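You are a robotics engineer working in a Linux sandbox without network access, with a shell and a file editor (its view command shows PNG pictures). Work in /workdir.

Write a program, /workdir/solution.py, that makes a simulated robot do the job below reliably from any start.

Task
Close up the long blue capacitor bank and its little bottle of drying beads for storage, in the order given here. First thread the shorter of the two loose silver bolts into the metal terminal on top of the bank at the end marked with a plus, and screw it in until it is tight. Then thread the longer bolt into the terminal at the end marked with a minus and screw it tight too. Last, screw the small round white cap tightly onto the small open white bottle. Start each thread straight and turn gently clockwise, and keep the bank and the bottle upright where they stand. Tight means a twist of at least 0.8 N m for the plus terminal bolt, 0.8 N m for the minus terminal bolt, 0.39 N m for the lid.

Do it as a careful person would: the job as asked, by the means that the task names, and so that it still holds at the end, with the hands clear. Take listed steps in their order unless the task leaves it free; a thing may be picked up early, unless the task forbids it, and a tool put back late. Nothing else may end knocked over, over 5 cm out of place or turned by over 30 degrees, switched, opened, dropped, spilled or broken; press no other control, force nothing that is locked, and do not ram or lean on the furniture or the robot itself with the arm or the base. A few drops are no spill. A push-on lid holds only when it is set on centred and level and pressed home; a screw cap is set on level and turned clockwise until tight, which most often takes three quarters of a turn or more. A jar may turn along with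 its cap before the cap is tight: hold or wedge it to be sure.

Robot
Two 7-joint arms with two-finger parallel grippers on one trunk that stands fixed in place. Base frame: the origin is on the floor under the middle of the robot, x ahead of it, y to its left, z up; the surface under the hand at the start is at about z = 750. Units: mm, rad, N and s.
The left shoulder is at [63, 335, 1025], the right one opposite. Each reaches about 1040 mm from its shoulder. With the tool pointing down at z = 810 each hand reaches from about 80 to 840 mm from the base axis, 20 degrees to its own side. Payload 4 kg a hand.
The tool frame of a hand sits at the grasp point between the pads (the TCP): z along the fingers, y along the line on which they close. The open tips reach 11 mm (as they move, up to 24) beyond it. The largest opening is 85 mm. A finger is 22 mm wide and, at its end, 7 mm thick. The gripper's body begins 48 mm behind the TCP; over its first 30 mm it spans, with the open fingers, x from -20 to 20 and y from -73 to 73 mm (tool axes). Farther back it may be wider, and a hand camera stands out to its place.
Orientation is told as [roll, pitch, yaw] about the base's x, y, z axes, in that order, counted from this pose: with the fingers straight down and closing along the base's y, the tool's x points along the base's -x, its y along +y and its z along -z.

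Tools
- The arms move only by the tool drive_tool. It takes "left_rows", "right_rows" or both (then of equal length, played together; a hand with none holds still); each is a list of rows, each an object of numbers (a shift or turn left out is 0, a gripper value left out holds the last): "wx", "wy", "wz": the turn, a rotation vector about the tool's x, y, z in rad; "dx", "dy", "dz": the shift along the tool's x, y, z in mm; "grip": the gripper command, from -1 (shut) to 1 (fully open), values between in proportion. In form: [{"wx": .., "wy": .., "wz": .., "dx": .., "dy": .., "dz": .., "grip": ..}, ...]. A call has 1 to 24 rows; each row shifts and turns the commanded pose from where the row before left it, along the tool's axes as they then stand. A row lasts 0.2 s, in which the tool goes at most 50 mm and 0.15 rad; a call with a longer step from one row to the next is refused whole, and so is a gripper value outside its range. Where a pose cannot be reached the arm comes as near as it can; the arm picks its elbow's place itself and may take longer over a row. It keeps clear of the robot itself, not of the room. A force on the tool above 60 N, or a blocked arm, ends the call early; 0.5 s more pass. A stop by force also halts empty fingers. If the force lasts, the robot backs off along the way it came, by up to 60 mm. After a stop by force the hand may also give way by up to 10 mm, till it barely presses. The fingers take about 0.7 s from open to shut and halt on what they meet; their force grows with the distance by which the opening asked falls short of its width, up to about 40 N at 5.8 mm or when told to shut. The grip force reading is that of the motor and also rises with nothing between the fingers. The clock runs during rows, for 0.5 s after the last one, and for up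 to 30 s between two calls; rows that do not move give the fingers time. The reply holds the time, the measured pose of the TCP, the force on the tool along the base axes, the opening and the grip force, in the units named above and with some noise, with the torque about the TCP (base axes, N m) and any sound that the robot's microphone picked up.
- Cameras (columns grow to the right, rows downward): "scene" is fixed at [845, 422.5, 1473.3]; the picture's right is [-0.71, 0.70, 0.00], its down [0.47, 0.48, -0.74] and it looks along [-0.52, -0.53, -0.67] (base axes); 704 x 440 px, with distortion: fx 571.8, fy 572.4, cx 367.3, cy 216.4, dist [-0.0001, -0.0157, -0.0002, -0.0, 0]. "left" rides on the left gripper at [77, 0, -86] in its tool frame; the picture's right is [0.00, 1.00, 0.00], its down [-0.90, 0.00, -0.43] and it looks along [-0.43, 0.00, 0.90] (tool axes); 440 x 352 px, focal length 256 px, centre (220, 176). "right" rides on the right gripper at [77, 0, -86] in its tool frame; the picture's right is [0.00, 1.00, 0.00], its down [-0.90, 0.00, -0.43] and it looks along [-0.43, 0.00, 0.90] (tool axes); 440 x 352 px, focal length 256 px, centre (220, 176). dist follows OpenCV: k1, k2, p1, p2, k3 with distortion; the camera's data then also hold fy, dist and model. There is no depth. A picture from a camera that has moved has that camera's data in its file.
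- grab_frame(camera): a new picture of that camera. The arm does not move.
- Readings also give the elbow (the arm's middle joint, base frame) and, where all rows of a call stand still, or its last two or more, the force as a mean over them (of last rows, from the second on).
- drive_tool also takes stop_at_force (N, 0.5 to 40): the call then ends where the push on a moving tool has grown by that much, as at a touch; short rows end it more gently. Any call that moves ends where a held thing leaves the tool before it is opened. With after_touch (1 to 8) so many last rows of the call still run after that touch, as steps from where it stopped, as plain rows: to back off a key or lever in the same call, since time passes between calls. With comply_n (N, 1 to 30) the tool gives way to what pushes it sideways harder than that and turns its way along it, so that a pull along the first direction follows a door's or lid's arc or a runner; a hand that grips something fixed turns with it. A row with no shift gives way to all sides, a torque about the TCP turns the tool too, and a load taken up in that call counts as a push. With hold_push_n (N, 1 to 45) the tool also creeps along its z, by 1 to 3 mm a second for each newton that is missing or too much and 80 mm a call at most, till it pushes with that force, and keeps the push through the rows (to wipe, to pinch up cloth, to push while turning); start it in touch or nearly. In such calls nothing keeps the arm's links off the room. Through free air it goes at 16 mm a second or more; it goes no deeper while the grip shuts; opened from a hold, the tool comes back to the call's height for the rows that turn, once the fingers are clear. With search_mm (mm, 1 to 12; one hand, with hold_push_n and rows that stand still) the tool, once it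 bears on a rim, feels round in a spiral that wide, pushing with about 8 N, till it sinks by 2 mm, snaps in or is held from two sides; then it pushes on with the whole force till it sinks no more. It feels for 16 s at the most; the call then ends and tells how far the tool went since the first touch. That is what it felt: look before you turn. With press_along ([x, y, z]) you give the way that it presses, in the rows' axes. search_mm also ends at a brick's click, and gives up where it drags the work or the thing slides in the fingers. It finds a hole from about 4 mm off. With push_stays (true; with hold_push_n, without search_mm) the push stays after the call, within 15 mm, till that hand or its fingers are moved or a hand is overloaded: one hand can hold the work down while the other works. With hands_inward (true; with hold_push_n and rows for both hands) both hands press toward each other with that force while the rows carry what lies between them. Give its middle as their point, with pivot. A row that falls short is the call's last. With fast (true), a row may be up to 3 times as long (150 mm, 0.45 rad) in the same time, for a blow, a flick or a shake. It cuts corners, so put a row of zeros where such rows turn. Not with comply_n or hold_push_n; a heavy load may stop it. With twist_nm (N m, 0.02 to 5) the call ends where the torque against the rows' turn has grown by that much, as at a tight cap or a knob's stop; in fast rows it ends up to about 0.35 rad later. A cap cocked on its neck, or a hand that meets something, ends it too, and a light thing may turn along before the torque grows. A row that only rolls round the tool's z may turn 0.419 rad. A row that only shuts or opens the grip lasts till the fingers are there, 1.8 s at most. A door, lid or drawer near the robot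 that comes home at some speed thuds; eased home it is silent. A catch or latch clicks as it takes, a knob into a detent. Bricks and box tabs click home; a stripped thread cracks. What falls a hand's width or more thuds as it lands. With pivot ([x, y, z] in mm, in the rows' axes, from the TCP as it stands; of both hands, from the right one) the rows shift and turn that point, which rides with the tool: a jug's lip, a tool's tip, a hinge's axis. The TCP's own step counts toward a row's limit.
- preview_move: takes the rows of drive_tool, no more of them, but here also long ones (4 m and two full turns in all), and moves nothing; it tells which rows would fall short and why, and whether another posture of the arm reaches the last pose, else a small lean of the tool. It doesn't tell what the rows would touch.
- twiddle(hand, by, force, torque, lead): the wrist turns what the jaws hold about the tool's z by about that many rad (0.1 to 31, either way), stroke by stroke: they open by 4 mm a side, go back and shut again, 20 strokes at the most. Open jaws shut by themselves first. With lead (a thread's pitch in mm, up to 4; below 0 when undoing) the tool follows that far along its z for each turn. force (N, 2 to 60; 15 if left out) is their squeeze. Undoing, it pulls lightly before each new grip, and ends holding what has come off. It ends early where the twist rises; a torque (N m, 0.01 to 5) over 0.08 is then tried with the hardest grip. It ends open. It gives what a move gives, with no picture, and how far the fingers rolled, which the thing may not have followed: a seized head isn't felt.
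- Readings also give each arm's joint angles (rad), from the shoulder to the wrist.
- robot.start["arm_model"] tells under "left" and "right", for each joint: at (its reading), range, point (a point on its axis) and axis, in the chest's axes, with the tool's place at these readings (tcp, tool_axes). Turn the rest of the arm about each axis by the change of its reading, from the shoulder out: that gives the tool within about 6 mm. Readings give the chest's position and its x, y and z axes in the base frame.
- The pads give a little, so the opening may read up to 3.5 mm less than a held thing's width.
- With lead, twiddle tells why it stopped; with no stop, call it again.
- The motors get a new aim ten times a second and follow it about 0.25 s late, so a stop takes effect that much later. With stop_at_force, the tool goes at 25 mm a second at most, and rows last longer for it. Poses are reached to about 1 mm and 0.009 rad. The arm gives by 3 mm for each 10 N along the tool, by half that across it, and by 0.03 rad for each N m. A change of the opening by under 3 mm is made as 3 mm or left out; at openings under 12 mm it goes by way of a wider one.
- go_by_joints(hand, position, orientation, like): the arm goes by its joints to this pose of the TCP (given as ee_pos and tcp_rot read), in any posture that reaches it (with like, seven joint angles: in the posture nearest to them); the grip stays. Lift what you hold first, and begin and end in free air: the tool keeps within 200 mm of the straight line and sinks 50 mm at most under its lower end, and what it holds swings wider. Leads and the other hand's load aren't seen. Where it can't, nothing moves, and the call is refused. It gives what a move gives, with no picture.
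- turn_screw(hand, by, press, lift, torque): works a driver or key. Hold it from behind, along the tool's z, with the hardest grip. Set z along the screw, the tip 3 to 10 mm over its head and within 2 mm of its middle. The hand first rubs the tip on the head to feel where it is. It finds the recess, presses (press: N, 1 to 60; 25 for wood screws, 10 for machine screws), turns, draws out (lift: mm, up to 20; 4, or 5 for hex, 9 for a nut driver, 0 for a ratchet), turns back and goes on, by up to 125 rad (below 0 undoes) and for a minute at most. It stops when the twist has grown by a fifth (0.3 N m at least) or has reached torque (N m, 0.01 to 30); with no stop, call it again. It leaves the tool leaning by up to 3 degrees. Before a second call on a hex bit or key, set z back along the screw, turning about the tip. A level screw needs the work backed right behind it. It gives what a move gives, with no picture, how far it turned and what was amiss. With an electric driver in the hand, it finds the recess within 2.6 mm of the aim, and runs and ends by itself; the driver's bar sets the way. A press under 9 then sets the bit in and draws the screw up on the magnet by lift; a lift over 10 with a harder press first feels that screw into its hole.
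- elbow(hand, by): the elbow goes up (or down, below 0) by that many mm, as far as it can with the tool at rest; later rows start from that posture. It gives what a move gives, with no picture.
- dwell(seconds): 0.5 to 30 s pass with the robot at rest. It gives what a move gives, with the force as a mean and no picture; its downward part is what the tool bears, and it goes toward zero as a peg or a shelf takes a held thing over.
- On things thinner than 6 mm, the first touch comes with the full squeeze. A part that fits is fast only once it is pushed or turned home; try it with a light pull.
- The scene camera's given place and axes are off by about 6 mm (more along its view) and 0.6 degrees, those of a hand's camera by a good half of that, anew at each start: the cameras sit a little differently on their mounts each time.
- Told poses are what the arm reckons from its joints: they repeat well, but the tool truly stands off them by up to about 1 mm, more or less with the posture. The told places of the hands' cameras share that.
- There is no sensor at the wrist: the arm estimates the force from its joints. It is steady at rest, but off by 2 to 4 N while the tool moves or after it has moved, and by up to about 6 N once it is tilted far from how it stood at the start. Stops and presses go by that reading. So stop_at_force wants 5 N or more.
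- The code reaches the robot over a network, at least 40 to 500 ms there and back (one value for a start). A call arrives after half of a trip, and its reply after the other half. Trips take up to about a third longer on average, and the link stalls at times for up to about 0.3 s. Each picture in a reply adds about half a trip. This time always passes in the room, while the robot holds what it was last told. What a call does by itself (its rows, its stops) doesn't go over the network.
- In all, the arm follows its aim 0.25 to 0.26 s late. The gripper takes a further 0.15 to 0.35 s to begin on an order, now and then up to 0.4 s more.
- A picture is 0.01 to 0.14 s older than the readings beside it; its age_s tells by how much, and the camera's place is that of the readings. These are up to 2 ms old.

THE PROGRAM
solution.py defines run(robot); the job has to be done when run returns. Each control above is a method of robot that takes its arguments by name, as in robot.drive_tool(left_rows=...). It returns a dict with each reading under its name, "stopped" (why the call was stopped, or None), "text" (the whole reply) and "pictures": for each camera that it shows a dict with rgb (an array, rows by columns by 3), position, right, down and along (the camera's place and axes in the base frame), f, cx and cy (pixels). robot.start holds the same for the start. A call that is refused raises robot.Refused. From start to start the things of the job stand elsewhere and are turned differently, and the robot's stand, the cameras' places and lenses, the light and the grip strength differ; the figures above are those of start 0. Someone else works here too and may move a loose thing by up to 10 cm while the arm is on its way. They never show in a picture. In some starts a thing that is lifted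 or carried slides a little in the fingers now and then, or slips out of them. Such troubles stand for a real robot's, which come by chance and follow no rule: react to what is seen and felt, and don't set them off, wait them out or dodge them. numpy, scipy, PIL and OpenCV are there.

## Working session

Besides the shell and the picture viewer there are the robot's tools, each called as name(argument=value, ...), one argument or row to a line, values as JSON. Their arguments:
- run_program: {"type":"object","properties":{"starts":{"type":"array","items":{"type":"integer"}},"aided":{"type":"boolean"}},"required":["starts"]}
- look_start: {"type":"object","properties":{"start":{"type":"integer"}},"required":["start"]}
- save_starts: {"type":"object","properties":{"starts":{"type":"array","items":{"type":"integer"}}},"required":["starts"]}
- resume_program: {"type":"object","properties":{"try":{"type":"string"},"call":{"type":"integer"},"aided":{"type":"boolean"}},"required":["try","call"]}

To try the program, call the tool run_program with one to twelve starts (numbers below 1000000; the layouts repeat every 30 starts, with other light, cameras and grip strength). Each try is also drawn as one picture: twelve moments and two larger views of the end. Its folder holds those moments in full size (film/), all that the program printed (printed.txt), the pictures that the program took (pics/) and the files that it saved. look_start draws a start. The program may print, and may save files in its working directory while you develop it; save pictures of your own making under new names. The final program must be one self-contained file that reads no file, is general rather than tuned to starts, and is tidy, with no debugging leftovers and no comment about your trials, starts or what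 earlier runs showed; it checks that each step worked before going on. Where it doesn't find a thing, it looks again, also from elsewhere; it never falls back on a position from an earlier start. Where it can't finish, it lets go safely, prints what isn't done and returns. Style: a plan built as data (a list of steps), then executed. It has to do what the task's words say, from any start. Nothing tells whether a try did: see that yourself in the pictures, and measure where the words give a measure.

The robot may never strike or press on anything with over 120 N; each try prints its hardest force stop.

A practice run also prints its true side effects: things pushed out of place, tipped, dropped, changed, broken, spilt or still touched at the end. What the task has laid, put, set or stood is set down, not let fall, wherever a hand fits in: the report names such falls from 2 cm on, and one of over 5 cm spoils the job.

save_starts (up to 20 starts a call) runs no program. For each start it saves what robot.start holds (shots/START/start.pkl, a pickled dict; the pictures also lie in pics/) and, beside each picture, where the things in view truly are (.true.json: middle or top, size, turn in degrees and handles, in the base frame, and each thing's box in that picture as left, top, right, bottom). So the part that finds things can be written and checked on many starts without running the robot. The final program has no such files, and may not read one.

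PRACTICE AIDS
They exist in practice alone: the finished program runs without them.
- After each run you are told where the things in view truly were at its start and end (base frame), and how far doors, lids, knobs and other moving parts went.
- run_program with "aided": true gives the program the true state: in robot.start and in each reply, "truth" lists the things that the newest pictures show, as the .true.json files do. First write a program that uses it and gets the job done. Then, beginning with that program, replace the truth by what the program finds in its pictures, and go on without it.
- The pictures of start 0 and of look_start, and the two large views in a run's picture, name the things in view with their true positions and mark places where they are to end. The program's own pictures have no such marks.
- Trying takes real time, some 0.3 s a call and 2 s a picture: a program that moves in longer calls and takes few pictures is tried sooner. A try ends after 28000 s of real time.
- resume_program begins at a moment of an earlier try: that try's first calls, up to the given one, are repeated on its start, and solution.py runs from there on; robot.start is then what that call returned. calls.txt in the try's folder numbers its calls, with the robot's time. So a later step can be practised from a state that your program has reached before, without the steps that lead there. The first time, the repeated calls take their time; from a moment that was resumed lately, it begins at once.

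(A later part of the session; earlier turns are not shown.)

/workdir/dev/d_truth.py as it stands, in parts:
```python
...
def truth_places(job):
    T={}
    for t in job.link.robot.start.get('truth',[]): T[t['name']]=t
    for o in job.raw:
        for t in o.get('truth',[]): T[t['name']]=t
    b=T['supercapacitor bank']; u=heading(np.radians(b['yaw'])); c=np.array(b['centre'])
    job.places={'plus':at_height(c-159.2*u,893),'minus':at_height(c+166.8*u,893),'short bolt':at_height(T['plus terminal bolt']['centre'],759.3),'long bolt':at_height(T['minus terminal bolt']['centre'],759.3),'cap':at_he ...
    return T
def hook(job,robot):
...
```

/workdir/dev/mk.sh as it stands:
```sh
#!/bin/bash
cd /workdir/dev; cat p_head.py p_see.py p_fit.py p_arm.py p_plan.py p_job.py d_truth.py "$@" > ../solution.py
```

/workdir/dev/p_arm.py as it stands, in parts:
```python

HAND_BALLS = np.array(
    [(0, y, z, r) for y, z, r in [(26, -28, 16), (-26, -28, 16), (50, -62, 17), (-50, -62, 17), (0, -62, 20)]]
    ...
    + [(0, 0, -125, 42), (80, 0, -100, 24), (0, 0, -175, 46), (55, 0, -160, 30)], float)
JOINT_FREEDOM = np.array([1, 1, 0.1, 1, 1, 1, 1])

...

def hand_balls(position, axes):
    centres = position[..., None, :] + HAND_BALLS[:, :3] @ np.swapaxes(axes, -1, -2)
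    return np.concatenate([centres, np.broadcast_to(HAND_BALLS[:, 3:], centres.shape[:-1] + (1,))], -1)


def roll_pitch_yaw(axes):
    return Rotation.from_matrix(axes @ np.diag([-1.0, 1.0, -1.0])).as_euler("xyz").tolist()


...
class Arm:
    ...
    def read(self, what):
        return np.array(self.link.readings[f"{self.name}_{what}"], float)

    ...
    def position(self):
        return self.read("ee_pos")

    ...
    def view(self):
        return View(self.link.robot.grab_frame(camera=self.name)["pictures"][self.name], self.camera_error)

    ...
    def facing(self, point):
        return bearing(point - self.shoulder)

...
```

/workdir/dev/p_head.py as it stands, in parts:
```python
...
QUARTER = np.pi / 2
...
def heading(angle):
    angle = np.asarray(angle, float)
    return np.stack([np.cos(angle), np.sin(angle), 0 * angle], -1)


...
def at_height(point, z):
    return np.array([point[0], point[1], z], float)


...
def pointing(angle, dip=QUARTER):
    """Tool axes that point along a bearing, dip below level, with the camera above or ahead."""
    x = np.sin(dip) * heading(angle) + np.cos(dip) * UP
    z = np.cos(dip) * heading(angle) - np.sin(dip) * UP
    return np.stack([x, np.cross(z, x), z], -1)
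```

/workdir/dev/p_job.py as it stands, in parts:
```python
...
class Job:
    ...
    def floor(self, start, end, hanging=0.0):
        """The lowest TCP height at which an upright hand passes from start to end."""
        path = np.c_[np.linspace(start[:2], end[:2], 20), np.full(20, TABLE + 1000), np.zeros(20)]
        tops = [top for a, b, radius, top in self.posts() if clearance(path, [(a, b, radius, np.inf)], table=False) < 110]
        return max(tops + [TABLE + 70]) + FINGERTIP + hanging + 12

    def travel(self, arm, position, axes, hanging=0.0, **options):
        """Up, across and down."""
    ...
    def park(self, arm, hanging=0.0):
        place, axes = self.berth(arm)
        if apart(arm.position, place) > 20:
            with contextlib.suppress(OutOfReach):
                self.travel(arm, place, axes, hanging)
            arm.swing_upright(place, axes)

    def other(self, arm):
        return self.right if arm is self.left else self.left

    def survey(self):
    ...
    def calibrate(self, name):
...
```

resume_program(
  try="030_start0",
  call=105,
  aided=true,
)

```text
start 0: the program ran to its end; ended at 236 s after 54 calls; force stops 0; side effects: gel bottle is still touched; picture: runs/032_start0/film.png
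truly, at the start (base frame, mm): supercapacitor bank middle [569.0, -50.0, 821.0], turned 104.0 degrees; silica gel bottle middle [533.0, 185.0, 782.0], turned 148.0 degrees; plus terminal bolt middle [380.0, -130.0, 776.0], turned 90.0 degrees; plus terminal nut middle [380.0, -130.0, 765.0], turned to 90.0 degrees (shut 0.0, open 7862.0); plus terminal washer middle [380.0, -130.0, 758.0], slid to -0.2 (shut 0.0, open 27.0); minus terminal bolt middle [380.0, 30.0, 784.0], turned 90.0 degrees; minus terminal nut middle [380.0, 30.0, 765.0], turned to 90.0 degrees (shut 0.0, open 12470.0); minus terminal washer middle [380.0, 30.0, 758.0], slid to -0.2 (shut 0.0, open 43.0); lid middle [370.0, 170.0, 756.0], turned 90.0 degrees
truly, at the end (base frame, mm): supercapacitor bank middle [566.0, -60.0, 821.0], turned 108.0 degrees; silica gel bottle middle [534.0, 182.0, 782.0], turned 157.0 degrees; lid middle [534.0, 181.0, 812.0], turned -96.0 degrees; insulating tape middle [620.0, 200.0, 759.0], turned 90.0 degrees; nine-volt battery middle [718.0, 215.0, 774.0], turned 75.0 degrees; nine-volt battery middle [730.0, 165.0, 774.0], turned 100.0 degrees; round battery middle [715.0, 290.0, 757.0], turned 78.0 degrees; steel parts dish middle [650.0, 395.0, 771.0], turned 90.0 degrees; round battery middle [750.0, 290.0, 757.0], turned 98.0 degrees; test lamp middle [850.0, 200.0, 771.0], turned 82.0 degrees; ceramic fuse middle [840.0, 297.0, 753.0], turned 75.0 degrees; plus terminal bolt middle [380.0, -130.0, 776.0], turned 90.0 degrees; plus terminal nut middle [380.0, -130.0, 765.0], turned to 90.0 degrees (shut 0.0, open 7862.0); plus terminal washer middle [380.0, -130.0, 758.0], slid to -0.2 (shut 0.0, open 27.0); glass fuse middle [880.0, 285.0, 753.0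], turned 115.0 degrees; black clip lead middle [863.0, -93.0, 752.0]
truly, parts that move: plus terminal nut turns from 0 (shut) to 7862 (open) degrees: 90 at the start, 90 to 90 on the way, 90 at the end; plus terminal washer slides from 0 (shut) to 27 (open) mm: -0.2 at the start, -0.2 to -0.2 on the way, -0.2 at the end; minus terminal nut turns from 0 (shut) to 12470 (open) degrees: 90 at the start, 90 to 90 on the way, 90 at the end; minus terminal washer slides from 0 (shut) to 43 (open) mm: -0.2 at the start, -0.2 to -0.2 on the way, -0.2 at the end; disc case lid turns from 0 (shut) to 175 (open) degrees: -0 at the start, -0 to -0 on the way, -0 at the end
2.0]), (158.0, [534.0, 181.0, 782.0])] []
34.8 T 0.69 -1.02 30.4 30.8 F [0.9, -3.3, -0.9] [1.5, 4.6, 0.6] [(-96.0, [534.0, 181.0, 812.0]), (158.0, [534.0, 181.0, 782.0])] []
32.8 T 0.98 -1.24 30.4 30.8 F [0.5, -2.3, -1.2] [1.0, 4.5, 0.6] [(-97.0, [533.0, 181.0, 812.0]), (157.0, [533.0, 181.0, 782.0])] []
30.7 T 1.06 -1.43 30.4 31.2 F [1.2, -2.4, 2.2] [0.9, 5.2, 0.3] [(-97.0, [533.0, 181.0, 812.0]), (157.0, [533.0, 181.0, 782.0])] []
28.6 T 1.07 -1.45 30.4 31.2 F [0.5, -4.0, -0.1] [0.9, 5.3, 0.3] [(-98.0, [533.0, 181.0, 812.0]), (157.0, [533.0, 181.0, 782.0])] []
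26.3 T 1.15 -1.36 30.4 31.2 F [2.5, -1.7, -0.8] [0.5, 3.7, -0.3] [(-99.0, [533.0, 181.0, 812.0]), (156.0, [533.0, 181.0, 782.0])] []
24.0 T 1.14 -1.29 30.4 31.2 F [2.3, -2.1, 0.2] [0.2, 3.2, -0.3] [(-99.0, [533.0, 181.0, 812.0]), (156.0, [533.0, 181.0, 782.0])] []
21.9 T 1.07 -1.25 30.4 31.2 F [2.7, -1.6, 0.0] [0.0, 3.0, -0.4] [(-99.0, [533.0, 181.0, 812.0]), (156.0, [533.0, 181.0, 782.0])] []
19.6 T 1.09 -1.2 30.4 31.2 F [1.4, -0.6, 0.2] [0.1, 2.7, -0.3] [(-99.0, [533.0, 181.0, 812.0]), (156.0, [533.0, 181.0, 782.0])] []
17.1 T 1.03 -1.23 30.4 31.2 F [-0.1, -1.8, -0.1] [-0.7, 3.2, -0.2] [(-99.0, [532.0, 181.0, 812.0]), (156.0, [533.0, 181.0, 782.0])] []
15.0 T 1.07 -1.28 30.4 31.2 F [1.7, -1.7, -1.1] [-0.5, 3.6, 0.1] [(-99.0, [532.0, 181.0, 812.0]), (156.0, [532.0, 181.0, 782.0])] []
12.6 T 0.96 -1.19 30.4 31.2 F [3.5, -1.0, -0.9] [-0.4, 3.1, 0.7] [(-99.0, [532.0, 181.0, 812.0]), (156.0, [533.0, 181.0, 782.0])] []
9.8 T 0.87 -1.13 30.4 31.2 F [1.6, -2.2, -1.8] [0.2, 3.3, 0.2] [(-99.0, [533.0, 181.0, 812.0]), (156.0, [533.0, 181.0, 782.0])] []
7.8 T 0.81 -1.04 30.4 31.2 F [1.7, -0.9, -1.1] [1.5, 3.4, -0.1] [(-98.0, [533.0, 181.0, 812.0]), (156.0, [533.0, 181.0, 782.0])] []
5.4 T 0.87 -1.05 30.4 31.2 F [2.4, 0.1, 0.5] [0.7, 3.0, -0.1] [(-98.0, [533.0, 181.0, 812.0]), (156.0, [533.0, 181.0, 782.0])] []
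3.1 T 0.98 -1.16 30.4 31.2 F [1.7, -2.7, -0.9] [2.0, 3.7, -0.4] [(-99.0, [533.0, 181.0, 812.0]), (156.0, [533.0, 181.0, 782.0])] []
1.1 T 1.13 -1.32 30.0 31.2 F [0.1, -3.1, -0.4] [1.1, 3.8, 0.0] [(-99.0, [533.0, 181.0, 812.0]), (156.0, [533.0, 181.0, 782.0])] []
-1.1 T 1.17 -1.33 30.0 31.2 F [1.6, -1.9, 0.6] [2.0, 3.3, -0.2] [(-100.0, [533.0, 181.0, 812.0]), (155.0, [533.0, 181.0, 782.0])] []
-3.3 T 1.1 -1.29 30.4 31.2 F [1.4, 0.3, -1.2] [2.9, 3.3, -0.2] [(-99.0, [533.0, 181.0, 812.0]), (155.0, [533.0, 181.0, 782.0])] []
open -0.03 -0.13 [(-96.0, [534.0, 181.0, 812.0]), (157.0, [534.0, 181.0, 782.0])]
```

resume_program(
  try="030_start6",
  call=98,
  aided=true,
)

```text
start 6: the program ran to its end; ended at 210 s after 54 calls; force stops 0; side effects: gel bottle is still touched; picture: runs/033_start6/film.png
truly, at the start (base frame, mm): supercapacitor bank middle [590.0, -131.0, 821.0], turned -111.0 degrees; silica gel bottle middle [373.0, 249.0, 782.0], turned 65.0 degrees; plus terminal bolt middle [380.0, -180.0, 776.0], turned 90.0 degrees; lid middle [370.0, 120.0, 756.0], turned 90.0 degrees; steel parts dish middle [650.0, 345.0, 771.0], turned 90.0 degrees; insulating tape middle [620.0, 150.0, 759.0], turned 90.0 degrees; plus terminal nut middle [380.0, -180.0, 765.0], turned to 90.0 degrees (shut 0.0, open 7862.0); plus terminal washer middle [380.0, -180.0, 758.0], slid to -0.2 (shut 0.0, open 27.0); minus terminal bolt middle [380.0, -20.0, 784.0], turned 90.0 degrees; round battery middle [715.0, 241.0, 757.0], turned 78.0 degrees; nine-volt battery middle [718.0, 165.0, 774.0], turned 75.0 degrees; minus terminal nut middle [380.0, -20.0, 765.0], turned to 90.0 degrees (shut 0.0, open 12470.0); minus terminal washer middle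 [380.0, -20.0, 758.0], slid to -0.2 (shut 0.0, open 43.0); round battery middle [750.0, 241.0, 757.0], turned 98.0 degrees; pen pot middle [595.0, 570.0, 799.0], turned 90.0 degrees; nine-volt battery middle [730.0, 115.0, 774.0], turned 100.0 degrees
truly, at the end (base frame, mm): supercapacitor bank middle [590.0, -131.0, 821.0], turned -111.0 degrees; silica gel bottle middle [374.0, 249.0, 782.0], turned 54.0 degrees; lid middle [374.0, 249.0, 812.0], turned 146.0 degrees; insulating tape middle [620.0, 150.0, 759.0], turned 90.0 degrees; minus terminal bolt middle [380.0, -20.0, 784.0], turned 90.0 degrees; minus terminal nut middle [380.0, -20.0, 765.0], turned to 90.0 degrees (shut 0.0, open 12470.0); minus terminal washer middle [380.0, -20.0, 758.0], slid to -0.2 (shut 0.0, open 43.0); steel parts dish middle [650.0, 345.0, 771.0], turned 90.0 degrees; round battery middle [715.0, 241.0, 757.0], turned 78.0 degrees; nine-volt battery middle [718.0, 165.0, 774.0], turned 75.0 degrees; round battery middle [750.0, 241.0, 757.0], turned 98.0 degrees; pen pot middle [595.0, 570.0, 799.0], turned 90.0 degrees; nine-volt battery middle [730.0, 115.0, 774.0], turned 100.0 degrees; plus terminal bolt middle [380.0, -180.0, 776.0], turned 90.0 degrees; plus terminal nut middle [380.0, -180.0, 765.0], turned to 90.0 degrees (shut 0.0, open 7862.0); plus terminal washer middle [380.0, -180.0, 758.0], slid to -0.2 (shut 0.0, open 27.0)
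truly, parts that move: plus terminal nut turns from 0 (shut) to 7862 (open) degrees: 90 at the start, 90 to 90 on the way, 90 at the end; plus terminal washer slides from 0 (shut) to 27 (open) mm: -0.2 at the start, -0.2 to -0.2 on the way, -0.2 at the end; minus terminal nut turns from 0 (shut) to 12470 (open) degrees: 90 at the start, 90 to 90 on the way, 90 at the end; minus terminal washer slides from 0 (shut) to 43 (open) mm: -0.2 at the start, -0.2 to -0.2 on the way, -0.2 at the end; disc case lid turns from 0 (shut) to 175 (open) degrees: -0 at the start, -0 to -0 on the way, -0 at the end
.0, 249.0, 812.0]), (56.0, [373.0, 249.0, 782.0])] []
12.3 T 0.63 -0.59 30.4 30.8 F [0.0, -1.7, -0.5] [-0.6, 2.5, 0.4] [(152.0, [373.0, 249.0, 812.0]), (56.0, [373.0, 249.0, 782.0])] []
10.1 T 0.54 -0.76 30.4 30.8 F [0.7, -1.4, 0.2] [-0.1, 2.2, 1.2] [(149.0, [373.0, 249.0, 812.0]), (56.0, [373.0, 249.0, 782.0])] []
7.9 T 0.75 -0.83 30.4 30.8 F [1.4, -0.9, 0.4] [-0.3, 2.2, 1.2] [(147.0, [373.0, 249.0, 812.0]), (56.0, [373.0, 249.0, 782.0])] []
5.7 T 0.89 -1.15 30.4 31.3 F [0.4, -2.5, 0.6] [0.4, 2.9, 1.1] [(146.0, [373.0, 249.0, 812.0]), (55.0, [373.0, 249.0, 782.0])] []
3.3 T 0.8 -1.11 30.4 31.3 F [2.5, -1.9, 1.3] [0.0, 1.9, 1.3] [(145.0, [373.0, 249.0, 812.0]), (54.0, [373.0, 249.0, 782.0])] []
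1.0 T 0.79 -1.07 30.4 31.3 F [0.9, -1.4, 1.4] [0.0, 1.5, 1.3] [(145.0, [373.0, 249.0, 812.0]), (54.0, [373.0, 249.0, 782.0])] []
-1.4 T 0.65 -1.02 30.4 31.3 F [0.8, -1.6, 0.0] [0.1, 1.6, 1.3] [(145.0, [373.0, 249.0, 812.0]), (54.0, [373.0, 249.0, 782.0])] []
-3.7 T 0.69 -0.9 30.4 31.3 F [-0.2, -1.2, -0.2] [-0.1, 1.8, 0.9] [(145.0, [373.0, 249.0, 812.0]), (54.0, [373.0, 249.0, 782.0])] []
-6.1 T 0.62 -0.69 30.4 31.3 F [-1.6, -1.0, -0.8] [0.5, 1.9, 1.7] [(145.0, [373.0, 249.0, 812.0]), (54.0, [373.0, 249.0, 782.0])] []
-8.4 T 0.67 -0.62 29.9 31.3 F [-1.0, -2.4, 0.1] [0.4, 1.6, 1.7] [(145.0, [373.0, 249.0, 812.0]), (54.0, [373.0, 249.0, 782.0])] []
-10.3 T 0.73 -0.84 30.4 31.3 F [0.7, -1.7, 0.4] [-1.1, 1.9, 3.0] [(145.0, [373.0, 249.0, 812.0]), (54.0, [373.0, 249.0, 782.0])] []
-12.5 T 0.88 -0.97 30.4 31.3 F [-1.2, -1.4, 0.5] [-1.1, 2.0, 2.8] [(144.0, [373.0, 249.0, 812.0]), (53.0, [373.0, 249.0, 782.0])] []
-14.8 T 1.01 -0.93 30.4 31.6 F [-1.5, -1.4, 0.7] [-1.0, 1.2, 2.3] [(143.0, [373.0, 249.0, 812.0]), (52.0, [373.0, 249.0, 782.0])] []
-17.3 T 0.77 -0.84 30.4 31.6 F [-1.0, -1.4, 0.5] [-0.4, 0.3, 3.2] [(144.0, [373.0, 249.0, 812.0]), (52.0, [373.0, 249.0, 782.0])] []
-19.4 T 0.78 -0.71 30.4 31.6 F [-2.4, -1.2, 0.5] [-0.2, 0.1, 2.6] [(144.0, [373.0, 249.0, 812.0]), (52.0, [373.0, 249.0, 782.0])] []
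-21.9 T 0.71 -0.67 30.4 31.6 F [-0.8, -1.8, 0.6] [-1.1, 1.3, 1.8] [(144.0, [373.0, 249.0, 812.0]), (52.0, [373.0, 249.0, 782.0])] []
-24.1 T 0.7 -0.64 30.4 31.6 F [-2.0, -1.9, 0.2] [-0.4, 0.5, 2.7] [(144.0, [373.0, 249.0, 812.0]), (53.0, [373.0, 249.0, 782.0])] []
-26.6 T 0.73 -0.65 30.4 31.6 F [-0.1, -1.2, 0.1] [-0.5, 0.8, 2.8] [(144.0, [373.0, 249.0, 812.0]), (53.0, [373.0, 249.0, 782.0])] []
open -0.05 0.03 [(146.0, [374.0, 249.0, 812.0]), (54.0, [374.0, 249.0, 782.0])]
```

```bash
cd /workdir; head -9 runs/032_start0/printed.txt | cut -c1-250; head -9 runs/033_start6/printed.txt | cut -c1-250
```

```text
shut -0.11 -0.18 39.6 [(-81.0, [533.0, 182.0, 812.0]), (159.0, [533.0, 182.0, 782.0])]
48.1 T 0.35 -0.56 30.4 30.8 F [-2.1, -2.9, 0.0] [1.1, 3.0, 0.6] [(-82.0, [533.0, 182.0, 812.0]), (158.0, [534.0, 182.0, 782.0])] []
46.0 T 0.45 -0.64 30.4 30.8 F [0.3, -1.6, 0.9] [1.0, 3.2, 0.9] [(-84.0, [533.0, 182.0, 812.0]), (158.0, [533.0, 182.0, 782.0])] []
43.8 T 0.52 -0.75 30.4 30.8 F [0.9, -1.8, -0.2] [1.3, 3.5, -0.3] [(-87.0, [533.0, 182.0, 812.0]), (158.0, [533.0, 182.0, 782.0])] []
41.4 T 0.58 -0.98 30.4 30.8 F [0.2, -3.0, -0.8] [1.5, 4.5, 0.2] [(-89.0, [534.0, 181.0, 812.0]), (158.0, [534.0, 181.0, 782.0])] []
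39.2 T 0.66 -1.02 30.4 30.8 F [2.6, -1.9, -2.6] [1.4, 4.7, 0.2] [(-91.0, [533.0, 182.0, 812.0]), (158.0, [533.0, 182.0, 782.0])] []
37.0 T 0.68 -1.01 30.4 30.8 F [0.8, -3.2, -1.5] [1.6, 4.5, 0.6] [(-93.0, [534.0, 181.0, 812.0]), (158.0, [534.0, 181.0, 782.0])] []
34.8 T 0.69 -1.02 30.4 30.8 F [0.9, -3.3, -0.9] [1.5, 4.6, 0.6] [(-96.0, [534.0, 181.0, 812.0]), (158.0, [534.0, 181.0, 782.0])] []
32.8 T 0.98 -1.24 30.4 30.8 F [0.5, -2.3, -1.2] [1.0, 4.5, 0.6] [(-97.0, [533.0, 181.0, 812.0]), (157.0, [533.0, 181.0, 782.0])] []
shut -0.01 0.13 30.4 [(166.0, [374.0, 249.0, 812.0]), (67.0, [374.0, 249.0, 782.0])]
25.5 T 0.35 -0.38 30.4 29.6 F [0.3, -1.1, -0.8] [-0.2, 1.7, 0.4] [(165.0, [373.0, 249.0, 812.0]), (66.0, [373.0, 249.0, 782.0])] []
23.9 T 0.63 -0.61 30.4 29.9 F [0.4, -0.9, -0.8] [-0.2, 2.0, 0.4] [(163.0, [373.0, 249.0, 812.0]), (65.0, [373.0, 249.0, 782.0])] []
21.4 T 0.57 -0.56 30.4 29.9 F [0.6, -0.5, -0.4] [-0.6, 0.9, 0.5] [(160.0, [373.0, 249.0, 812.0]), (63.0, [373.0, 249.0, 782.0])] []
19.2 T 0.6 -0.52 30.4 30.4 F [1.9, -0.8, -0.2] [-0.7, 1.1, 0.6] [(158.0, [373.0, 249.0, 812.0]), (61.0, [373.0, 250.0, 782.0])] []
16.8 T 0.58 -0.54 30.4 30.8 F [0.0, -1.7, -0.5] [-0.1, 2.0, 0.4] [(156.0, [373.0, 249.0, 812.0]), (58.0, [373.0, 249.0, 782.0])] []
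14.6 T 0.62 -0.5 30.4 30.8 F [0.4, -2.2, -0.8] [-0.5, 2.9, 1.2] [(154.0, [373.0, 249.0, 812.0]), (56.0, [373.0, 249.0, 782.0])] []
12.3 T 0.63 -0.59 30.4 30.8 F [0.0, -1.7, -0.5] [-0.6, 2.5, 0.4] [(152.0, [373.0, 249.0, 812.0]), (56.0, [373.0, 249.0, 782.0])] []
10.1 T 0.54 -0.76 30.4 30.8 F [0.7, -1.4, 0.2] [-0.1, 2.2, 1.2] [(149.0, [373.0, 249.0, 812.0]), (56.0, [373.0, 249.0, 782.0])] []
```

```bash
cd /workdir/dev; python - <<'E'
import re
s=open('p_arm.py').read()
a=s.index('HAND_BALLS = '); b=s.index('JOINT_FREEDOM = ')
s=s[:a]+'''BODY_BALLS = np.array(
    [(0, 51, -62, 17), (0, -51, -62, 17), (0, 0, -62, 20), (0, 0, -125, 42), (80, 0, -100, 24), (0, 0, -175, 46), (55, 0, -160, 30)]
    + [(43 * np.cos(t), 43 * np.sin(t), -92, 11) for t in np.arange(12) * np.pi / 6])
'''+s[b:]
a=s.index('def hand_balls'); b=s.index('def roll_pitch_yaw')
s=s[:a]+'''def hand_balls(position, axes, opening):
    """Balls that fill the hand: first four for the fingers, then the body with its camera."""
    fingers = [(0, side * (opening / 2 + out), z, 11) for side in (1, -1) for out, z in [(-2, 8), (19, -23)]]
    balls = np.r_[fingers, BODY_BALLS]
    centres = position[..., None, :] + balls[:, :3] @ np.swapaxes(axes, -1, -2)
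    return np.concatenate([centres, np.broadcast_to(balls[:, 3:], centres.shape[:-1] + (1,))], -1)


'''+s[b:]
open('p_arm.py','w').write(s)
E
cat > e33.py <<'E'
def run(robot):
    job=Job(robot); hook(job,robot); job.survey(); D={'survey':[(a.name,p) for a,p in job.views],'close':[]}
    try: T=truth_places(job)
    except KeyError as e:
        print('missing',e); D['raw']=[o.get('truth') for o in job.raw]; pickle.dump(D,open('data.pkl','wb')); return
    D['T']=T; D['places']=dict(job.places); n=len(job.raw)
    try:
        job.calibrate('left'); job.calibrate('right')
        D['cal']=[(list(o['pictures'])[0],list(o['pictures'].values())[0]) for o in job.raw[n:]]
        D['err']={a.name:a.camera_error for a in job.arms}
        for name in ('short bolt','long bolt','plus','minus','bottle'):
            p=job.places[name]; arm=job.left if p[1]>0 else job.right
            job.park(job.other(arm))
            for side in (-1,1):
                a=arm.facing(p)+side*QUARTER
                q=at_height(p-15*heading(a),job.floor(p,p)+25)
                job.travel(arm,q,pointing(a))
                D['close'].append((name,arm.name,arm.view().picture))
    except Setback as e: print('SETBACK',e)
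    D['T2']=truth_places(job)
    pickle.dump(D,open('data.pkl','wb'))
E
./mk.sh e33.py
```

```text
(no output)
```

run_program(
  starts=[60,61,62,63,64,65,66,67,68,69,70,71],
  aided=true,
)

```text
start 60: the program ran to its end; ended at 163 s after 81 calls; force stops 0; side effects: none; picture: runs/034_start60/film.png
truly, at the start (base frame, mm): supercapacitor bank middle [569.0, -50.0, 821.0], turned 104.0 degrees; silica gel bottle middle [533.0, 185.0, 782.0], turned 148.0 degrees; plus terminal bolt middle [380.0, -130.0, 776.0], turned 90.0 degrees; plus terminal nut middle [380.0, -130.0, 765.0], turned to 90.0 degrees (shut 0.0, open 7862.0); plus terminal washer middle [380.0, -130.0, 758.0], slid to -0.2 (shut 0.0, open 27.0); minus terminal bolt middle [380.0, 30.0, 784.0], turned 90.0 degrees; lid middle [370.0, 170.0, 756.0], turned 90.0 degrees; minus terminal nut middle [380.0, 30.0, 765.0], turned to 90.0 degrees (shut 0.0, open 12470.0); minus terminal washer middle [380.0, 30.0, 758.0], slid to -0.2 (shut 0.0, open 43.0); insulating tape middle [620.0, 200.0, 759.0], turned 90.0 degrees
truly, at the end (base frame, mm): supercapacitor bank middle [569.0, -50.0, 821.0], turned 104.0 degrees; silica gel bottle middle [533.0, 185.0, 782.0], turned 148.0 degrees; insulating tape middle [620.0, 200.0, 759.0], turned 90.0 degrees; lid middle [370.0, 170.0, 756.0], turned 90.0 degrees; minus terminal bolt middle [380.0, 30.0, 784.0], turned 90.0 degrees; nine-volt battery middle [718.0, 215.0, 774.0], turned 75.0 degrees; nine-volt battery middle [730.0, 165.0, 774.0], turned 100.0 degrees; minus terminal nut middle [380.0, 30.0, 765.0], turned to 90.0 degrees (shut 0.0, open 12470.0); minus terminal washer middle [380.0, 30.0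, 758.0], slid to -0.2 (shut 0.0, open 43.0); black box lid middle [626.0, -534.0, 813.0], turned 105.0 degrees; black storage box middle [626.0, -534.0, 789.0], turned 105.0 degrees; disc case lid middle [628.0, -540.0, 760.0], turned to -0.0 degrees (shut 0.0, open 175.0); clear disc case middle [628.0, -540.0, 754.0], turned 105.0 degrees; plus terminal bolt middle [380.0, -130.0, 776.0], turned 90.0 degrees; plus terminal nut middle [380.0, -130.0, 765.0], turned to 90.0 degrees (shut 0.0, open 7862.0); plus terminal washer middle [380.0, -130.0, 758.0], slid to -0.2 (shut 0.0, open 27.0)
truly, parts that move: plus terminal nut turns from 0 (shut) to 7862 (open) degrees: 90 at the start, 90 to 90 on the way, 90 at the end; plus terminal washer slides from 0 (shut) to 27 (open) mm: -0.2 at the start, -0.2 to -0.2 on the way, -0.2 at the end; minus terminal nut turns from 0 (shut) to 12470 (open) degrees: 90 at the start, 90 to 90 on the way, 90 at the end; minus terminal washer slides from 0 (shut) to 43 (open) mm: -0.2 at the start, -0.2 to -0.2 on the way, -0.2 at the end; disc case lid turns from 0 (shut) to 175 (open) degrees: -0 at the start, -0 to -0 on the way, -0 at the end; black probe-end clip lever turns from 0 (shut) to 38 (open) degrees: 3.1 at the start, 3.1 to 3.1 on the way, 3.1 at the end; multimeter hold button slides from 0 (shut) to 2 (open) mm: -0 at the start, -0 to -0 on the way, -0 at the end; red probe-end clip lever turns from 0 (shut) to 38 (open) degrees: 3.4 at the start, 3.4 to 3.4 on the way, 3.4 at the end
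CAL left [-2.26, 1.7, 2.82, 1.7, -1.7, 4.82] [370.09, 170.5, 762.0] 0.12
CAL right [0.48, -0.22, 0.81, 1.76, -4.24, -0.29] [370.59, 169.71, 762.0] 0.1

start 61: the program ran to its end; ended at 174 s after 74 calls; force stops 0; side effects: none; picture: runs/034_start61/film.png
truly, at the start (base frame, mm): supercapacitor bank middle [457.0, -52.0, 821.0], turned 93.0 degrees; silica gel bottle middle [455.0, 327.0, 782.0], turned 66.0 degrees; minus terminal bolt middle [380.0, 30.0, 784.0], turned 90.0 degrees; plus terminal bolt middle [380.0, -130.0, 776.0], turned 90.0 degrees; plus terminal nut middle [380.0, -130.0, 765.0], turned to 90.0 degrees (shut 0.0, open 7862.0); minus terminal nut middle [380.0, 30.0, 765.0], turned to 90.0 degrees (shut 0.0, open 12470.0); lid middle [370.0, 170.0, 756.0], turned 90.0 degrees; plus terminal washer middle [380.0, -130.0, 758.0], slid to -0.2 (shut 0.0, open 27.0); minus terminal washer middle [380.0, 30.0, 758.0], slid to -0.2 (shut 0.0, open 43.0)
truly, at the end (base frame, mm): supercapacitor bank middle [457.0, -52.0, 821.0], turned 93.0 degrees; silica gel bottle middle [455.0, 327.0, 782.0], turned 66.0 degrees; lid middle [370.0, 170.0, 756.0], turned 90.0 degrees; insulating tape middle [620.0, 200.0, 759.0], turned 90.0 degrees; steel parts dish middle [650.0, 395.0, 771.0], turned 90.0 degrees; black box lid middle [626.0, -534.0, 813.0], turned 105.0 degrees; round battery middle [715.0, 290.0, 757.0], turned 78.0 degrees; nine-volt battery middle [718.0, 215.0, 774.0], turned 75.0 degrees; minus terminal bolt middle [380.0, 30.0, 784.0], turned 90.0 degrees; minus terminal nut middle [380.0, 30.0, 765.0], turned to 90.0 degrees (shut 0.0, open 12470.0); minus terminal washer middle [380.0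, 30.0, 758.0], slid to -0.2 (shut 0.0, open 43.0); round battery middle [750.0, 290.0, 757.0], turned 98.0 degrees; black storage box middle [626.0, -534.0, 789.0], turned 105.0 degrees; nine-volt battery middle [730.0, 165.0, 774.0], turned 100.0 degrees; disc case lid middle [628.0, -540.0, 760.0], turned to -0.0 degrees (shut 0.0, open 175.0); clear disc case middle [628.0, -540.0, 754.0], turned 105.0 degrees
truly, parts that move: plus terminal nut turns from 0 (shut) to 7862 (open) degrees: 90 at the start, 90 to 90 on the way, 90 at the end; minus terminal nut turns from 0 (shut) to 12470 (open) degrees: 90 at the start, 90 to 90 on the way, 90 at the end; plus terminal washer slides from 0 (shut) to 27 (open) mm: -0.2 at the start, -0.2 to -0.2 on the way, -0.2 at the end; minus terminal washer slides from 0 (shut) to 43 (open) mm: -0.2 at the start, -0.2 to -0.2 on the way, -0.2 at the end; disc case lid turns from 0 (shut) to 175 (open) degrees: -0 at the start, -0 to -0 on the way, -0 at the end; black probe-end clip lever turns from 0 (shut) to 38 (open) degrees: 3.1 at the start, 3.1 to 3.1 on the way, 3.1 at the end; multimeter range dial turns from 0 (shut) to 180 (open) degrees: 54 at the start, 54 to 54 on the way, 54 at the end; red probe-end clip lever turns from 0 (shut) to 38 (open) degrees: 3.4 at the start, 3.4 to 3.4 on the way, 3.4 at the end
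CAL left [-3.13, 4.87, -4.66, -0.94, 1.7, -3.56] [370.04, 170.54, 762.0] 0.11
CAL right [2.58, 1.01, -10.09, 9.3, 1.58, -1.2] [370.91, 170.16, 762.0] 0.18

start 62: the program ran to its end; ended at 157 s after 79 calls; force stops 0; side effects: none; picture: runs/034_start62/film.png
truly, at the start (base frame, mm): supercapacitor bank middle [536.0, -39.0, 821.0], turned -104.0 degrees; silica gel bottle middle [547.0, 227.0, 782.0], turned -113.0 degrees; plus terminal bolt middle [430.0, -130.0, 776.0], turned 90.0 degrees; plus terminal nut middle [430.0, -130.0, 765.0], turned to 90.0 degrees (shut 0.0, open 7862.0); plus terminal washer middle [430.0, -130.0, 758.0], slid to -0.2 (shut 0.0, open 27.0); minus terminal bolt middle [430.0, 30.0, 784.0], turned 90.0 degrees; minus terminal nut middle [430.0, 30.0, 765.0], turned to 90.0 degrees (shut 0.0, open 12470.0); minus terminal washer middle [430.0, 30.0, 758.0], slid to -0.2 (shut 0.0, open 43.0); lid middle [420.0, 170.0, 756.0], turned 90.0 degrees
truly, at the end (base frame, mm): supercapacitor bank middle [536.0, -39.0, 821.0], turned -104.0 degrees; silica gel bottle middle [547.0, 227.0, 782.0], turned -113.0 degrees; insulating tape middle [670.0, 200.0, 759.0], turned 90.0 degrees; lid middle [420.0, 170.0, 756.0], turned 90.0 degrees; minus terminal bolt middle [430.0, 30.0, 784.0], turned 90.0 degrees; minus terminal nut middle [430.0, 30.0, 765.0], turned to 90.0 degrees (shut 0.0, open 12470.0); nine-volt battery middle [768.0, 215.0, 774.0], turned 75.0 degrees; minus terminal washer middle [430.0, 30.0, 758.0], slid to -0.2 (shut 0.0, open 43.0); nine-volt battery middle [780.0, 165.0, 774.0], turned 100.0 degrees; round battery middle [765.0, 291.0, 757.0], turned 78.0 degrees;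 black box lid middle [676.0, -534.0, 813.0], turned 105.0 degrees; black storage box middle [676.0, -534.0, 789.0], turned 105.0 degrees; disc case lid middle [678.0, -540.0, 760.0], turned to -0.0 degrees (shut 0.0, open 175.0); clear disc case middle [678.0, -540.0, 754.0], turned 105.0 degrees; blank disc middle [764.0, -670.0, 811.0], turned -150.0 degrees; plus terminal bolt middle [430.0, -130.0, 776.0], turned 90.0 degrees
truly, parts that move: plus terminal nut turns from 0 (shut) to 7862 (open) degrees: 90 at the start, 90 to 90 on the way, 90 at the end; plus terminal washer slides from 0 (shut) to 27 (open) mm: -0.2 at the start, -0.2 to -0.2 on the way, -0.2 at the end; minus terminal nut turns from 0 (shut) to 12470 (open) degrees: 90 at the start, 90 to 90 on the way, 90 at the end; minus terminal washer slides from 0 (shut) to 43 (open) mm: -0.2 at the start, -0.2 to -0.2 on the way, -0.2 at the end; disc case lid turns from 0 (shut) to 175 (open) degrees: -0 at the start, -0 to -0 on the way, -0 at the end; black probe-end clip lever turns from 0 (shut) to 38 (open) degrees: 3.1 at the start, 3.1 to 3.1 on the way, 3.1 at the end; multimeter hold button slides from 0 (shut) to 2 (open) mm: -0 at the start, -0 to -0 on the way, -0 at the end; multimeter range dial turns from 0 (shut) to 180 (open) degrees: 54 at the start, 54 to 54 on the way, 54 at the end
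CAL left [2.87, 0.04, -0.28, 5.63, -1.96, 1.06] [419.72, 170.54, 762.0] 0.2
CAL right [-2.61, -3.8, -8.05, 1.32, 0.26, 1.09] [419.29, 170.69, 762.0] 0.21

start 63: the program ran to its end; ended at 147 s after 71 calls; force stops 0; side effects: none; picture: runs/034_start63/film.png
truly, at the start (base frame, mm): supercapacitor bank middle [652.0, -119.0, 821.0], turned 76.0 degrees; silica gel bottle middle [504.0, 385.0, 782.0], turned 168.0 degrees; minus terminal bolt middle [430.0, -20.0, 784.0], turned 90.0 degrees; plus terminal bolt middle [430.0, -180.0, 776.0], turned 90.0 degrees; minus terminal nut middle [430.0, -20.0, 765.0], turned to 90.0 degrees (shut 0.0, open 12470.0); minus terminal washer middle [430.0, -20.0, 758.0], slid to -0.2 (shut 0.0, open 43.0); plus terminal nut middle [430.0, -180.0, 765.0], turned to 90.0 degrees (shut 0.0, open 7862.0); plus terminal washer middle [430.0, -180.0, 758.0], slid to -0.2 (shut 0.0, open 27.0); lid middle [420.0, 120.0, 756.0], turned 90.0 degrees
truly, at the end (base frame, mm): supercapacitor bank middle [652.0, -119.0, 821.0], turned 76.0 degrees; silica gel bottle middle [504.0, 385.0, 782.0], turned 168.0 degrees; steel parts dish middle [700.0, 345.0, 771.0], turned 90.0 degrees; pen pot middle [645.0, 570.0, 799.0], turned 90.0 degrees; lid middle [420.0, 120.0, 756.0], turned 90.0 degrees; insulating tape middle [670.0, 150.0, 759.0], turned 90.0 degrees; black box lid middle [676.0, -584.0, 813.0], turned 105.0 degrees; round battery middle [765.0, 240.0, 757.0], turned 78.0 degrees; black storage box middle [676.0, -584.0, 789.0], turned 105.0 degrees; round battery middle [800.0, 240.0, 757.0], turned 98.0 degrees; nine-volt battery middle [768.0, 165.0, 774.0], turned 75.0 degrees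; disc case lid middle [678.0, -590.0, 760.0], turned to -0.0 degrees (shut 0.0, open 175.0); yellow duster middle [802.0, 537.0, 751.0], its own corners [[905.0, 437.0, 751.0], [904.0, 634.0, 751.0], [706.0, 634.0, 751.0], [707.0, 437.0, 752.0]], 100% lying open; clear disc case middle [678.0, -590.0, 754.0], turned 105.0 degrees; nine-volt battery middle [780.0, 115.0, 774.0], turned 100.0 degrees; minus terminal bolt middle [430.0, -20.0, 784.0], turned 90.0 degrees
truly, parts that move: minus terminal nut turns from 0 (shut) to 12470 (open) degrees: 90 at the start, 90 to 90 on the way, 90 at the end; minus terminal washer slides from 0 (shut) to 43 (open) mm: -0.2 at the start, -0.2 to -0.2 on the way, -0.2 at the end; plus terminal nut turns from 0 (shut) to 7862 (open) degrees: 90 at the start, 90 to 90 on the way, 90 at the end; plus terminal washer slides from 0 (shut) to 27 (open) mm: -0.2 at the start, -0.2 to -0.2 on the way, -0.2 at the end; multimeter range dial turns from 0 (shut) to 180 (open) degrees: 54 at the start, 54 to 54 on the way, 54 at the end; minus spring washer slides from 0 (shut) to 44 (open) mm: 0.3 at the start, 0.3 to 0.3 on the way, 0.3 at the end; multimeter hold button slides from 0 (shut) to 2 (open) mm: -0 at the start, -0 to -0 on the way, -0 at the end; black probe-end clip lever turns from 0 (shut) to 38 (open) degrees: 3.1 at the start, 3.1 to 3.1 on the way, 3.1 at the end
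CAL left [2.65, 1.04, 3.19, 5.63, 2.6, -0.18] [419.03, 120.06, 762.0] 0.23
CAL right [-0.5, 2.1, 4.32, 4.26, 6.56, -4.96] [419.58, 119.76, 762.0] 0.32

start 64: the program ran to its end; ended at 183 s after 75 calls; force stops 0; side effects: none; picture: runs/034_start64/film.png
truly, at the start (base frame, mm): supercapacitor bank middle [546.0, -119.0, 821.0], turned -111.0 degrees; silica gel bottle middle [299.0, 257.0, 782.0], turned -110.0 degrees; minus terminal bolt middle [380.0, -20.0, 784.0], turned 90.0 degrees; lid middle [370.0, 120.0, 756.0], turned 90.0 degrees; plus terminal bolt middle [380.0, -180.0, 776.0], turned 90.0 degrees; plus terminal nut middle [380.0, -180.0, 765.0], turned to 90.0 degrees (shut 0.0, open 7862.0); minus terminal nut middle [380.0, -20.0, 765.0], turned to 90.0 degrees (shut 0.0, open 12470.0); plus terminal washer middle [380.0, -180.0, 758.0], slid to -0.2 (shut 0.0, open 27.0); minus terminal washer middle [380.0, -20.0, 758.0], slid to -0.2 (shut 0.0, open 43.0); insulating tape middle [620.0, 150.0, 759.0], turned 90.0 degrees
truly, at the end (base frame, mm): supercapacitor bank middle [546.0, -119.0, 821.0], turned -111.0 degrees; silica gel bottle middle [299.0, 257.0, 782.0], turned -110.0 degrees; lid middle [370.0, 120.0, 756.0], turned 90.0 degrees; black box lid middle [626.0, -584.0, 813.0], turned 105.0 degrees; minus terminal bolt middle [380.0, -20.0, 784.0], turned 90.0 degrees; minus terminal nut middle [380.0, -20.0, 765.0], turned to 90.0 degrees (shut 0.0, open 12470.0); minus terminal washer middle [380.0, -20.0, 758.0], slid to -0.2 (shut 0.0, open 43.0); black storage box middle [626.0, -584.0, 789.0], turned 105.0 degrees; disc case lid middle [628.0, -590.0, 760.0], turned to -0.0 degrees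 (shut 0.0, open 175.0); clear disc case middle [628.0, -590.0, 754.0], turned 105.0 degrees; insulating tape middle [620.0, 150.0, 759.0], turned 90.0 degrees; steel parts dish middle [650.0, 345.0, 771.0], turned 90.0 degrees; black test probe middle [728.0, -393.0, 756.0], turned 57.0 degrees; plus terminal bolt middle [380.0, -180.0, 776.0], turned 90.0 degrees; black probe lead middle [772.0, -443.0, 754.0]; plus terminal nut middle [380.0, -180.0, 765.0], turned to 90.0 degrees (shut 0.0, open 7862.0)
truly, parts that move: plus terminal nut turns from 0 (shut) to 7862 (open) degrees: 90 at the start, 90 to 90 on the way, 90 at the end; minus terminal nut turns from 0 (shut) to 12470 (open) degrees: 90 at the start, 90 to 90 on the way, 90 at the end; plus terminal washer slides from 0 (shut) to 27 (open) mm: -0.2 at the start, -0.2 to -0.2 on the way, -0.2 at the end; minus terminal washer slides from 0 (shut) to 43 (open) mm: -0.2 at the start, -0.2 to -0.2 on the way, -0.2 at the end; disc case lid turns from 0 (shut) to 175 (open) degrees: -0 at the start, -0 to -0 on the way, -0 at the end; black probe-end clip lever turns from 0 (shut) to 38 (open) degrees: 3.1 at the start, 3.1 to 3.1 on the way, 3.1 at the end; multimeter range dial turns from 0 (shut) to 180 (open) degrees: 54 at the start, 54 to 54 on the way, 54 at the end; minus spring washer slides from 0 (shut) to 44 (open) mm: 0.3 at the start, 0.3 to 0.3 on the way, 0.3 at the end
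CAL left [2.33, 3.71, 3.75, 7.91, -0.92, 0.82] [370.01, 120.13, 762.0] 0.12
CAL right [3.73, 0.06, 3.97, -4.44, 0.18, -6.33] [370.03, 121.5, 762.0] 0.41

start 65: the program ran to its end; ended at 155 s after 76 calls; force stops 0; side effects: none; picture: runs/034_start65/film.png
truly, at the start (base frame, mm): supercapacitor bank middle [453.0, -117.0, 821.0], turned -112.0 degrees; silica gel bottle middle [259.0, 183.0, 782.0], turned -91.0 degrees; lid middle [320.0, 120.0, 756.0], turned 90.0 degrees; insulating tape middle [570.0, 150.0, 759.0], turned 90.0 degrees; minus terminal bolt middle [330.0, -20.0, 784.0], turned 90.0 degrees; plus terminal bolt middle [330.0, -180.0, 776.0], turned 90.0 degrees; minus terminal nut middle [330.0, -20.0, 765.0], turned to 90.0 degrees (shut 0.0, open 12470.0); plus terminal washer middle [330.0, -180.0, 758.0], slid to -0.2 (shut 0.0, open 27.0); minus terminal washer middle [330.0, -20.0, 758.0], slid to -0.2 (shut 0.0, open 43.0); nine-volt battery middle [668.0, 165.0, 774.0], turned 75.0 degrees; steel parts dish middle [600.0, 345.0, 771.0], turned 90.0 degrees; nine-volt battery middle [680.0, 115.0, 774.0], turned 100.0 degrees; round battery middle [665.0, 240.0, 757.0], turned 78.0 degrees; round battery middle [700.0, 240.0, 757.0], turned 98.0 degrees
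truly, at the end (base frame, mm): supercapacitor bank middle [453.0, -117.0, 821.0], turned -112.0 degrees; silica gel bottle middle [259.0, 183.0, 782.0], turned -91.0 degrees; lid middle [320.0, 120.0, 756.0], turned 90.0 degrees; minus terminal bolt middle [330.0, -20.0, 784.0], turned 90.0 degrees; minus terminal nut middle [330.0, -20.0, 765.0], turned to 90.0 degrees (shut 0.0, open 12470.0); minus spring washer middle [330.0, -20.0, 761.0], slid to 0.3 (shut 0.0, open 44.0); minus terminal washer middle [330.0, -20.0, 758.0], slid to -0.2 (shut 0.0, open 43.0); black box lid middle [576.0, -584.0, 813.0], turned 105.0 degrees; disc case lid middle [578.0, -590.0, 760.0], turned to -0.0 degrees (shut 0.0, open 175.0); clear disc case middle [578.0, -590.0, 754.0], turned 105.0 degrees; insulating tape middle [570.0, 150.0, 759.0], turned 90.0 degrees; red test probe middle [722.0, -453.0, 758.0], turned 89.0 degrees; black test probe middle [678.0, -393.0, 756.0], turned 57.0 degrees; steel parts dish middle [600.0, 345.0, 771.0], turned 90.0 degrees; black probe lead middle [722.0, -443.0, 754.0]; nine-volt battery middle [668.0, 165.0, 774.0], turned 75.0 degrees
truly, parts that move: minus terminal nut turns from 0 (shut) to 12470 (open) degrees: 90 at the start, 90 to 90 on the way, 90 at the end; plus terminal washer slides from 0 (shut) to 27 (open) mm: -0.2 at the start, -0.2 to -0.2 on the way, -0.2 at the end; minus terminal washer slides from 0 (shut) to 43 (open) mm: -0.2 at the start, -0.2 to -0.2 on the way, -0.2 at the end; disc case lid turns from 0 (shut) to 175 (open) degrees: -0 at the start, -0 to -0 on the way, -0 at the end; power strip switch turns from -11 (shut) to 11 (open) degrees: -11 at the start, -11 to -11 on the way, -11 at the end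; black probe-end clip lever turns from 0 (shut) to 38 (open) degrees: 3.1 at the start, 3.1 to 3.1 on the way, 3.1 at the end; multimeter range dial turns from 0 (shut) to 180 (open) degrees: 54 at the start, 54 to 54 on the way, 54 at the end; multimeter hold button slides from 0 (shut) to 2 (open) mm: -0 at the start, -0 to -0 on the way, -0 at the end
CAL left [0.89, 0.9, -11.19, -0.95, 1.67, 7.92] [319.9, 120.74, 762.0] 0.32
CAL right [-1.32, 4.94, -2.72, 0.26, -4.46, -1.81] [320.23, 120.59, 762.0] 0.19

start 66: the program ran to its end; ended at 167 s after 74 calls; force stops 0; side effects: none; picture: runs/034_start66/film.png
truly, at the start (base frame, mm): supercapacitor bank middle [590.0, -131.0, 821.0], turned -111.0 degrees; silica gel bottle middle [373.0, 249.0, 782.0], turned 65.0 degrees; plus terminal bolt middle [380.0, -180.0, 776.0], turned 90.0 degrees; plus terminal nut middle [380.0, -180.0, 765.0], turned to 90.0 degrees (shut 0.0, open 7862.0); plus terminal washer middle [380.0, -180.0, 758.0], slid to -0.2 (shut 0.0, open 27.0); lid middle [370.0, 120.0, 756.0], turned 90.0 degrees; minus terminal bolt middle [380.0, -20.0, 784.0], turned 90.0 degrees; minus terminal nut middle [380.0, -20.0, 765.0], turned to 90.0 degrees (shut 0.0, open 12470.0); minus terminal washer middle [380.0, -20.0, 758.0], slid to -0.2 (shut 0.0, open 43.0); insulating tape middle [620.0, 150.0, 759.0], turned 90.0 degrees; steel parts dish middle [650.0, 345.0, 771.0], turned 90.0 degrees; nine-volt battery middle [718.0, 165.0, 774.0], turned 75.0 degrees; round battery middle [715.0, 240.0, 757.0], turned 78.0 degrees
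truly, at the end (base frame, mm): supercapacitor bank middle [590.0, -131.0, 821.0], turned -111.0 degrees; silica gel bottle middle [373.0, 249.0, 782.0], turned 65.0 degrees; lid middle [370.0, 120.0, 756.0], turned 90.0 degrees; minus terminal bolt middle [380.0, -20.0, 784.0], turned 90.0 degrees; minus terminal nut middle [380.0, -20.0, 765.0], turned to 90.0 degrees (shut 0.0, open 12470.0); minus terminal washer middle [380.0, -20.0, 758.0], slid to -0.2 (shut 0.0, open 43.0); black box lid middle [626.0, -584.0, 813.0], turned 105.0 degrees; insulating tape middle [620.0, 150.0, 759.0], turned 90.0 degrees; black storage box middle [626.0, -584.0, 789.0], turned 105.0 degrees; steel parts dish middle [650.0, 345.0, 771.0], turned 90.0 degrees; disc case lid middle [628.0, -590.0, 760.0], turned to -0.0 degrees (shut 0.0, open 175.0); clear disc case middle [628.0, -590.0, 754.0], turned 105.0 degrees; round battery middle [715.0, 240.0, 757.0], turned 78.0 degrees; nine-volt battery middle [718.0, 165.0, 774.0], turned 75.0 degrees; nine-volt battery middle [730.0, 115.0, 774.0], turned 100.0 degrees; round battery middle [750.0, 240.0, 757.0], turned 98.0 degrees
truly, parts that move: plus terminal nut turns from 0 (shut) to 7862 (open) degrees: 90 at the start, 90 to 90 on the way, 90 at the end; plus terminal washer slides from 0 (shut) to 27 (open) mm: -0.2 at the start, -0.2 to -0.2 on the way, -0.2 at the end; minus terminal nut turns from 0 (shut) to 12470 (open) degrees: 90 at the start, 90 to 90 on the way, 90 at the end; minus terminal washer slides from 0 (shut) to 43 (open) mm: -0.2 at the start, -0.2 to -0.2 on the way, -0.2 at the end; disc case lid turns from 0 (shut) to 175 (open) degrees: -0 at the start, -0 to -0 on the way, -0 at the end; black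 probe-end clip lever turns from 0 (shut) to 38 (open) degrees: 3.1 at the start, 3.1 to 3.1 on the way, 3.1 at the end; red probe-end clip lever turns from 0 (shut) to 38 (open) degrees: 3.4 at the start, 3.4 to 3.4 on the way, 3.4 at the end; minus spring washer slides from 0 (shut) to 44 (open) mm: 0.3 at the start, 0.3 to 0.3 on the way, 0.3 at the end
CAL left [-0.25, 3.35, 2.53, -8.03, -2.21, 0.14] [368.73, 120.62, 762.0] 0.37
CAL right [0.35, -1.59, -3.27, -0.07, 0.03, -2.65] [369.96, 120.37, 762.0] 0.22

start 67: the program ran to its end; ended at 149 s after 69 calls; force stops 0; side effects: none; picture: runs/034_start67/film.png
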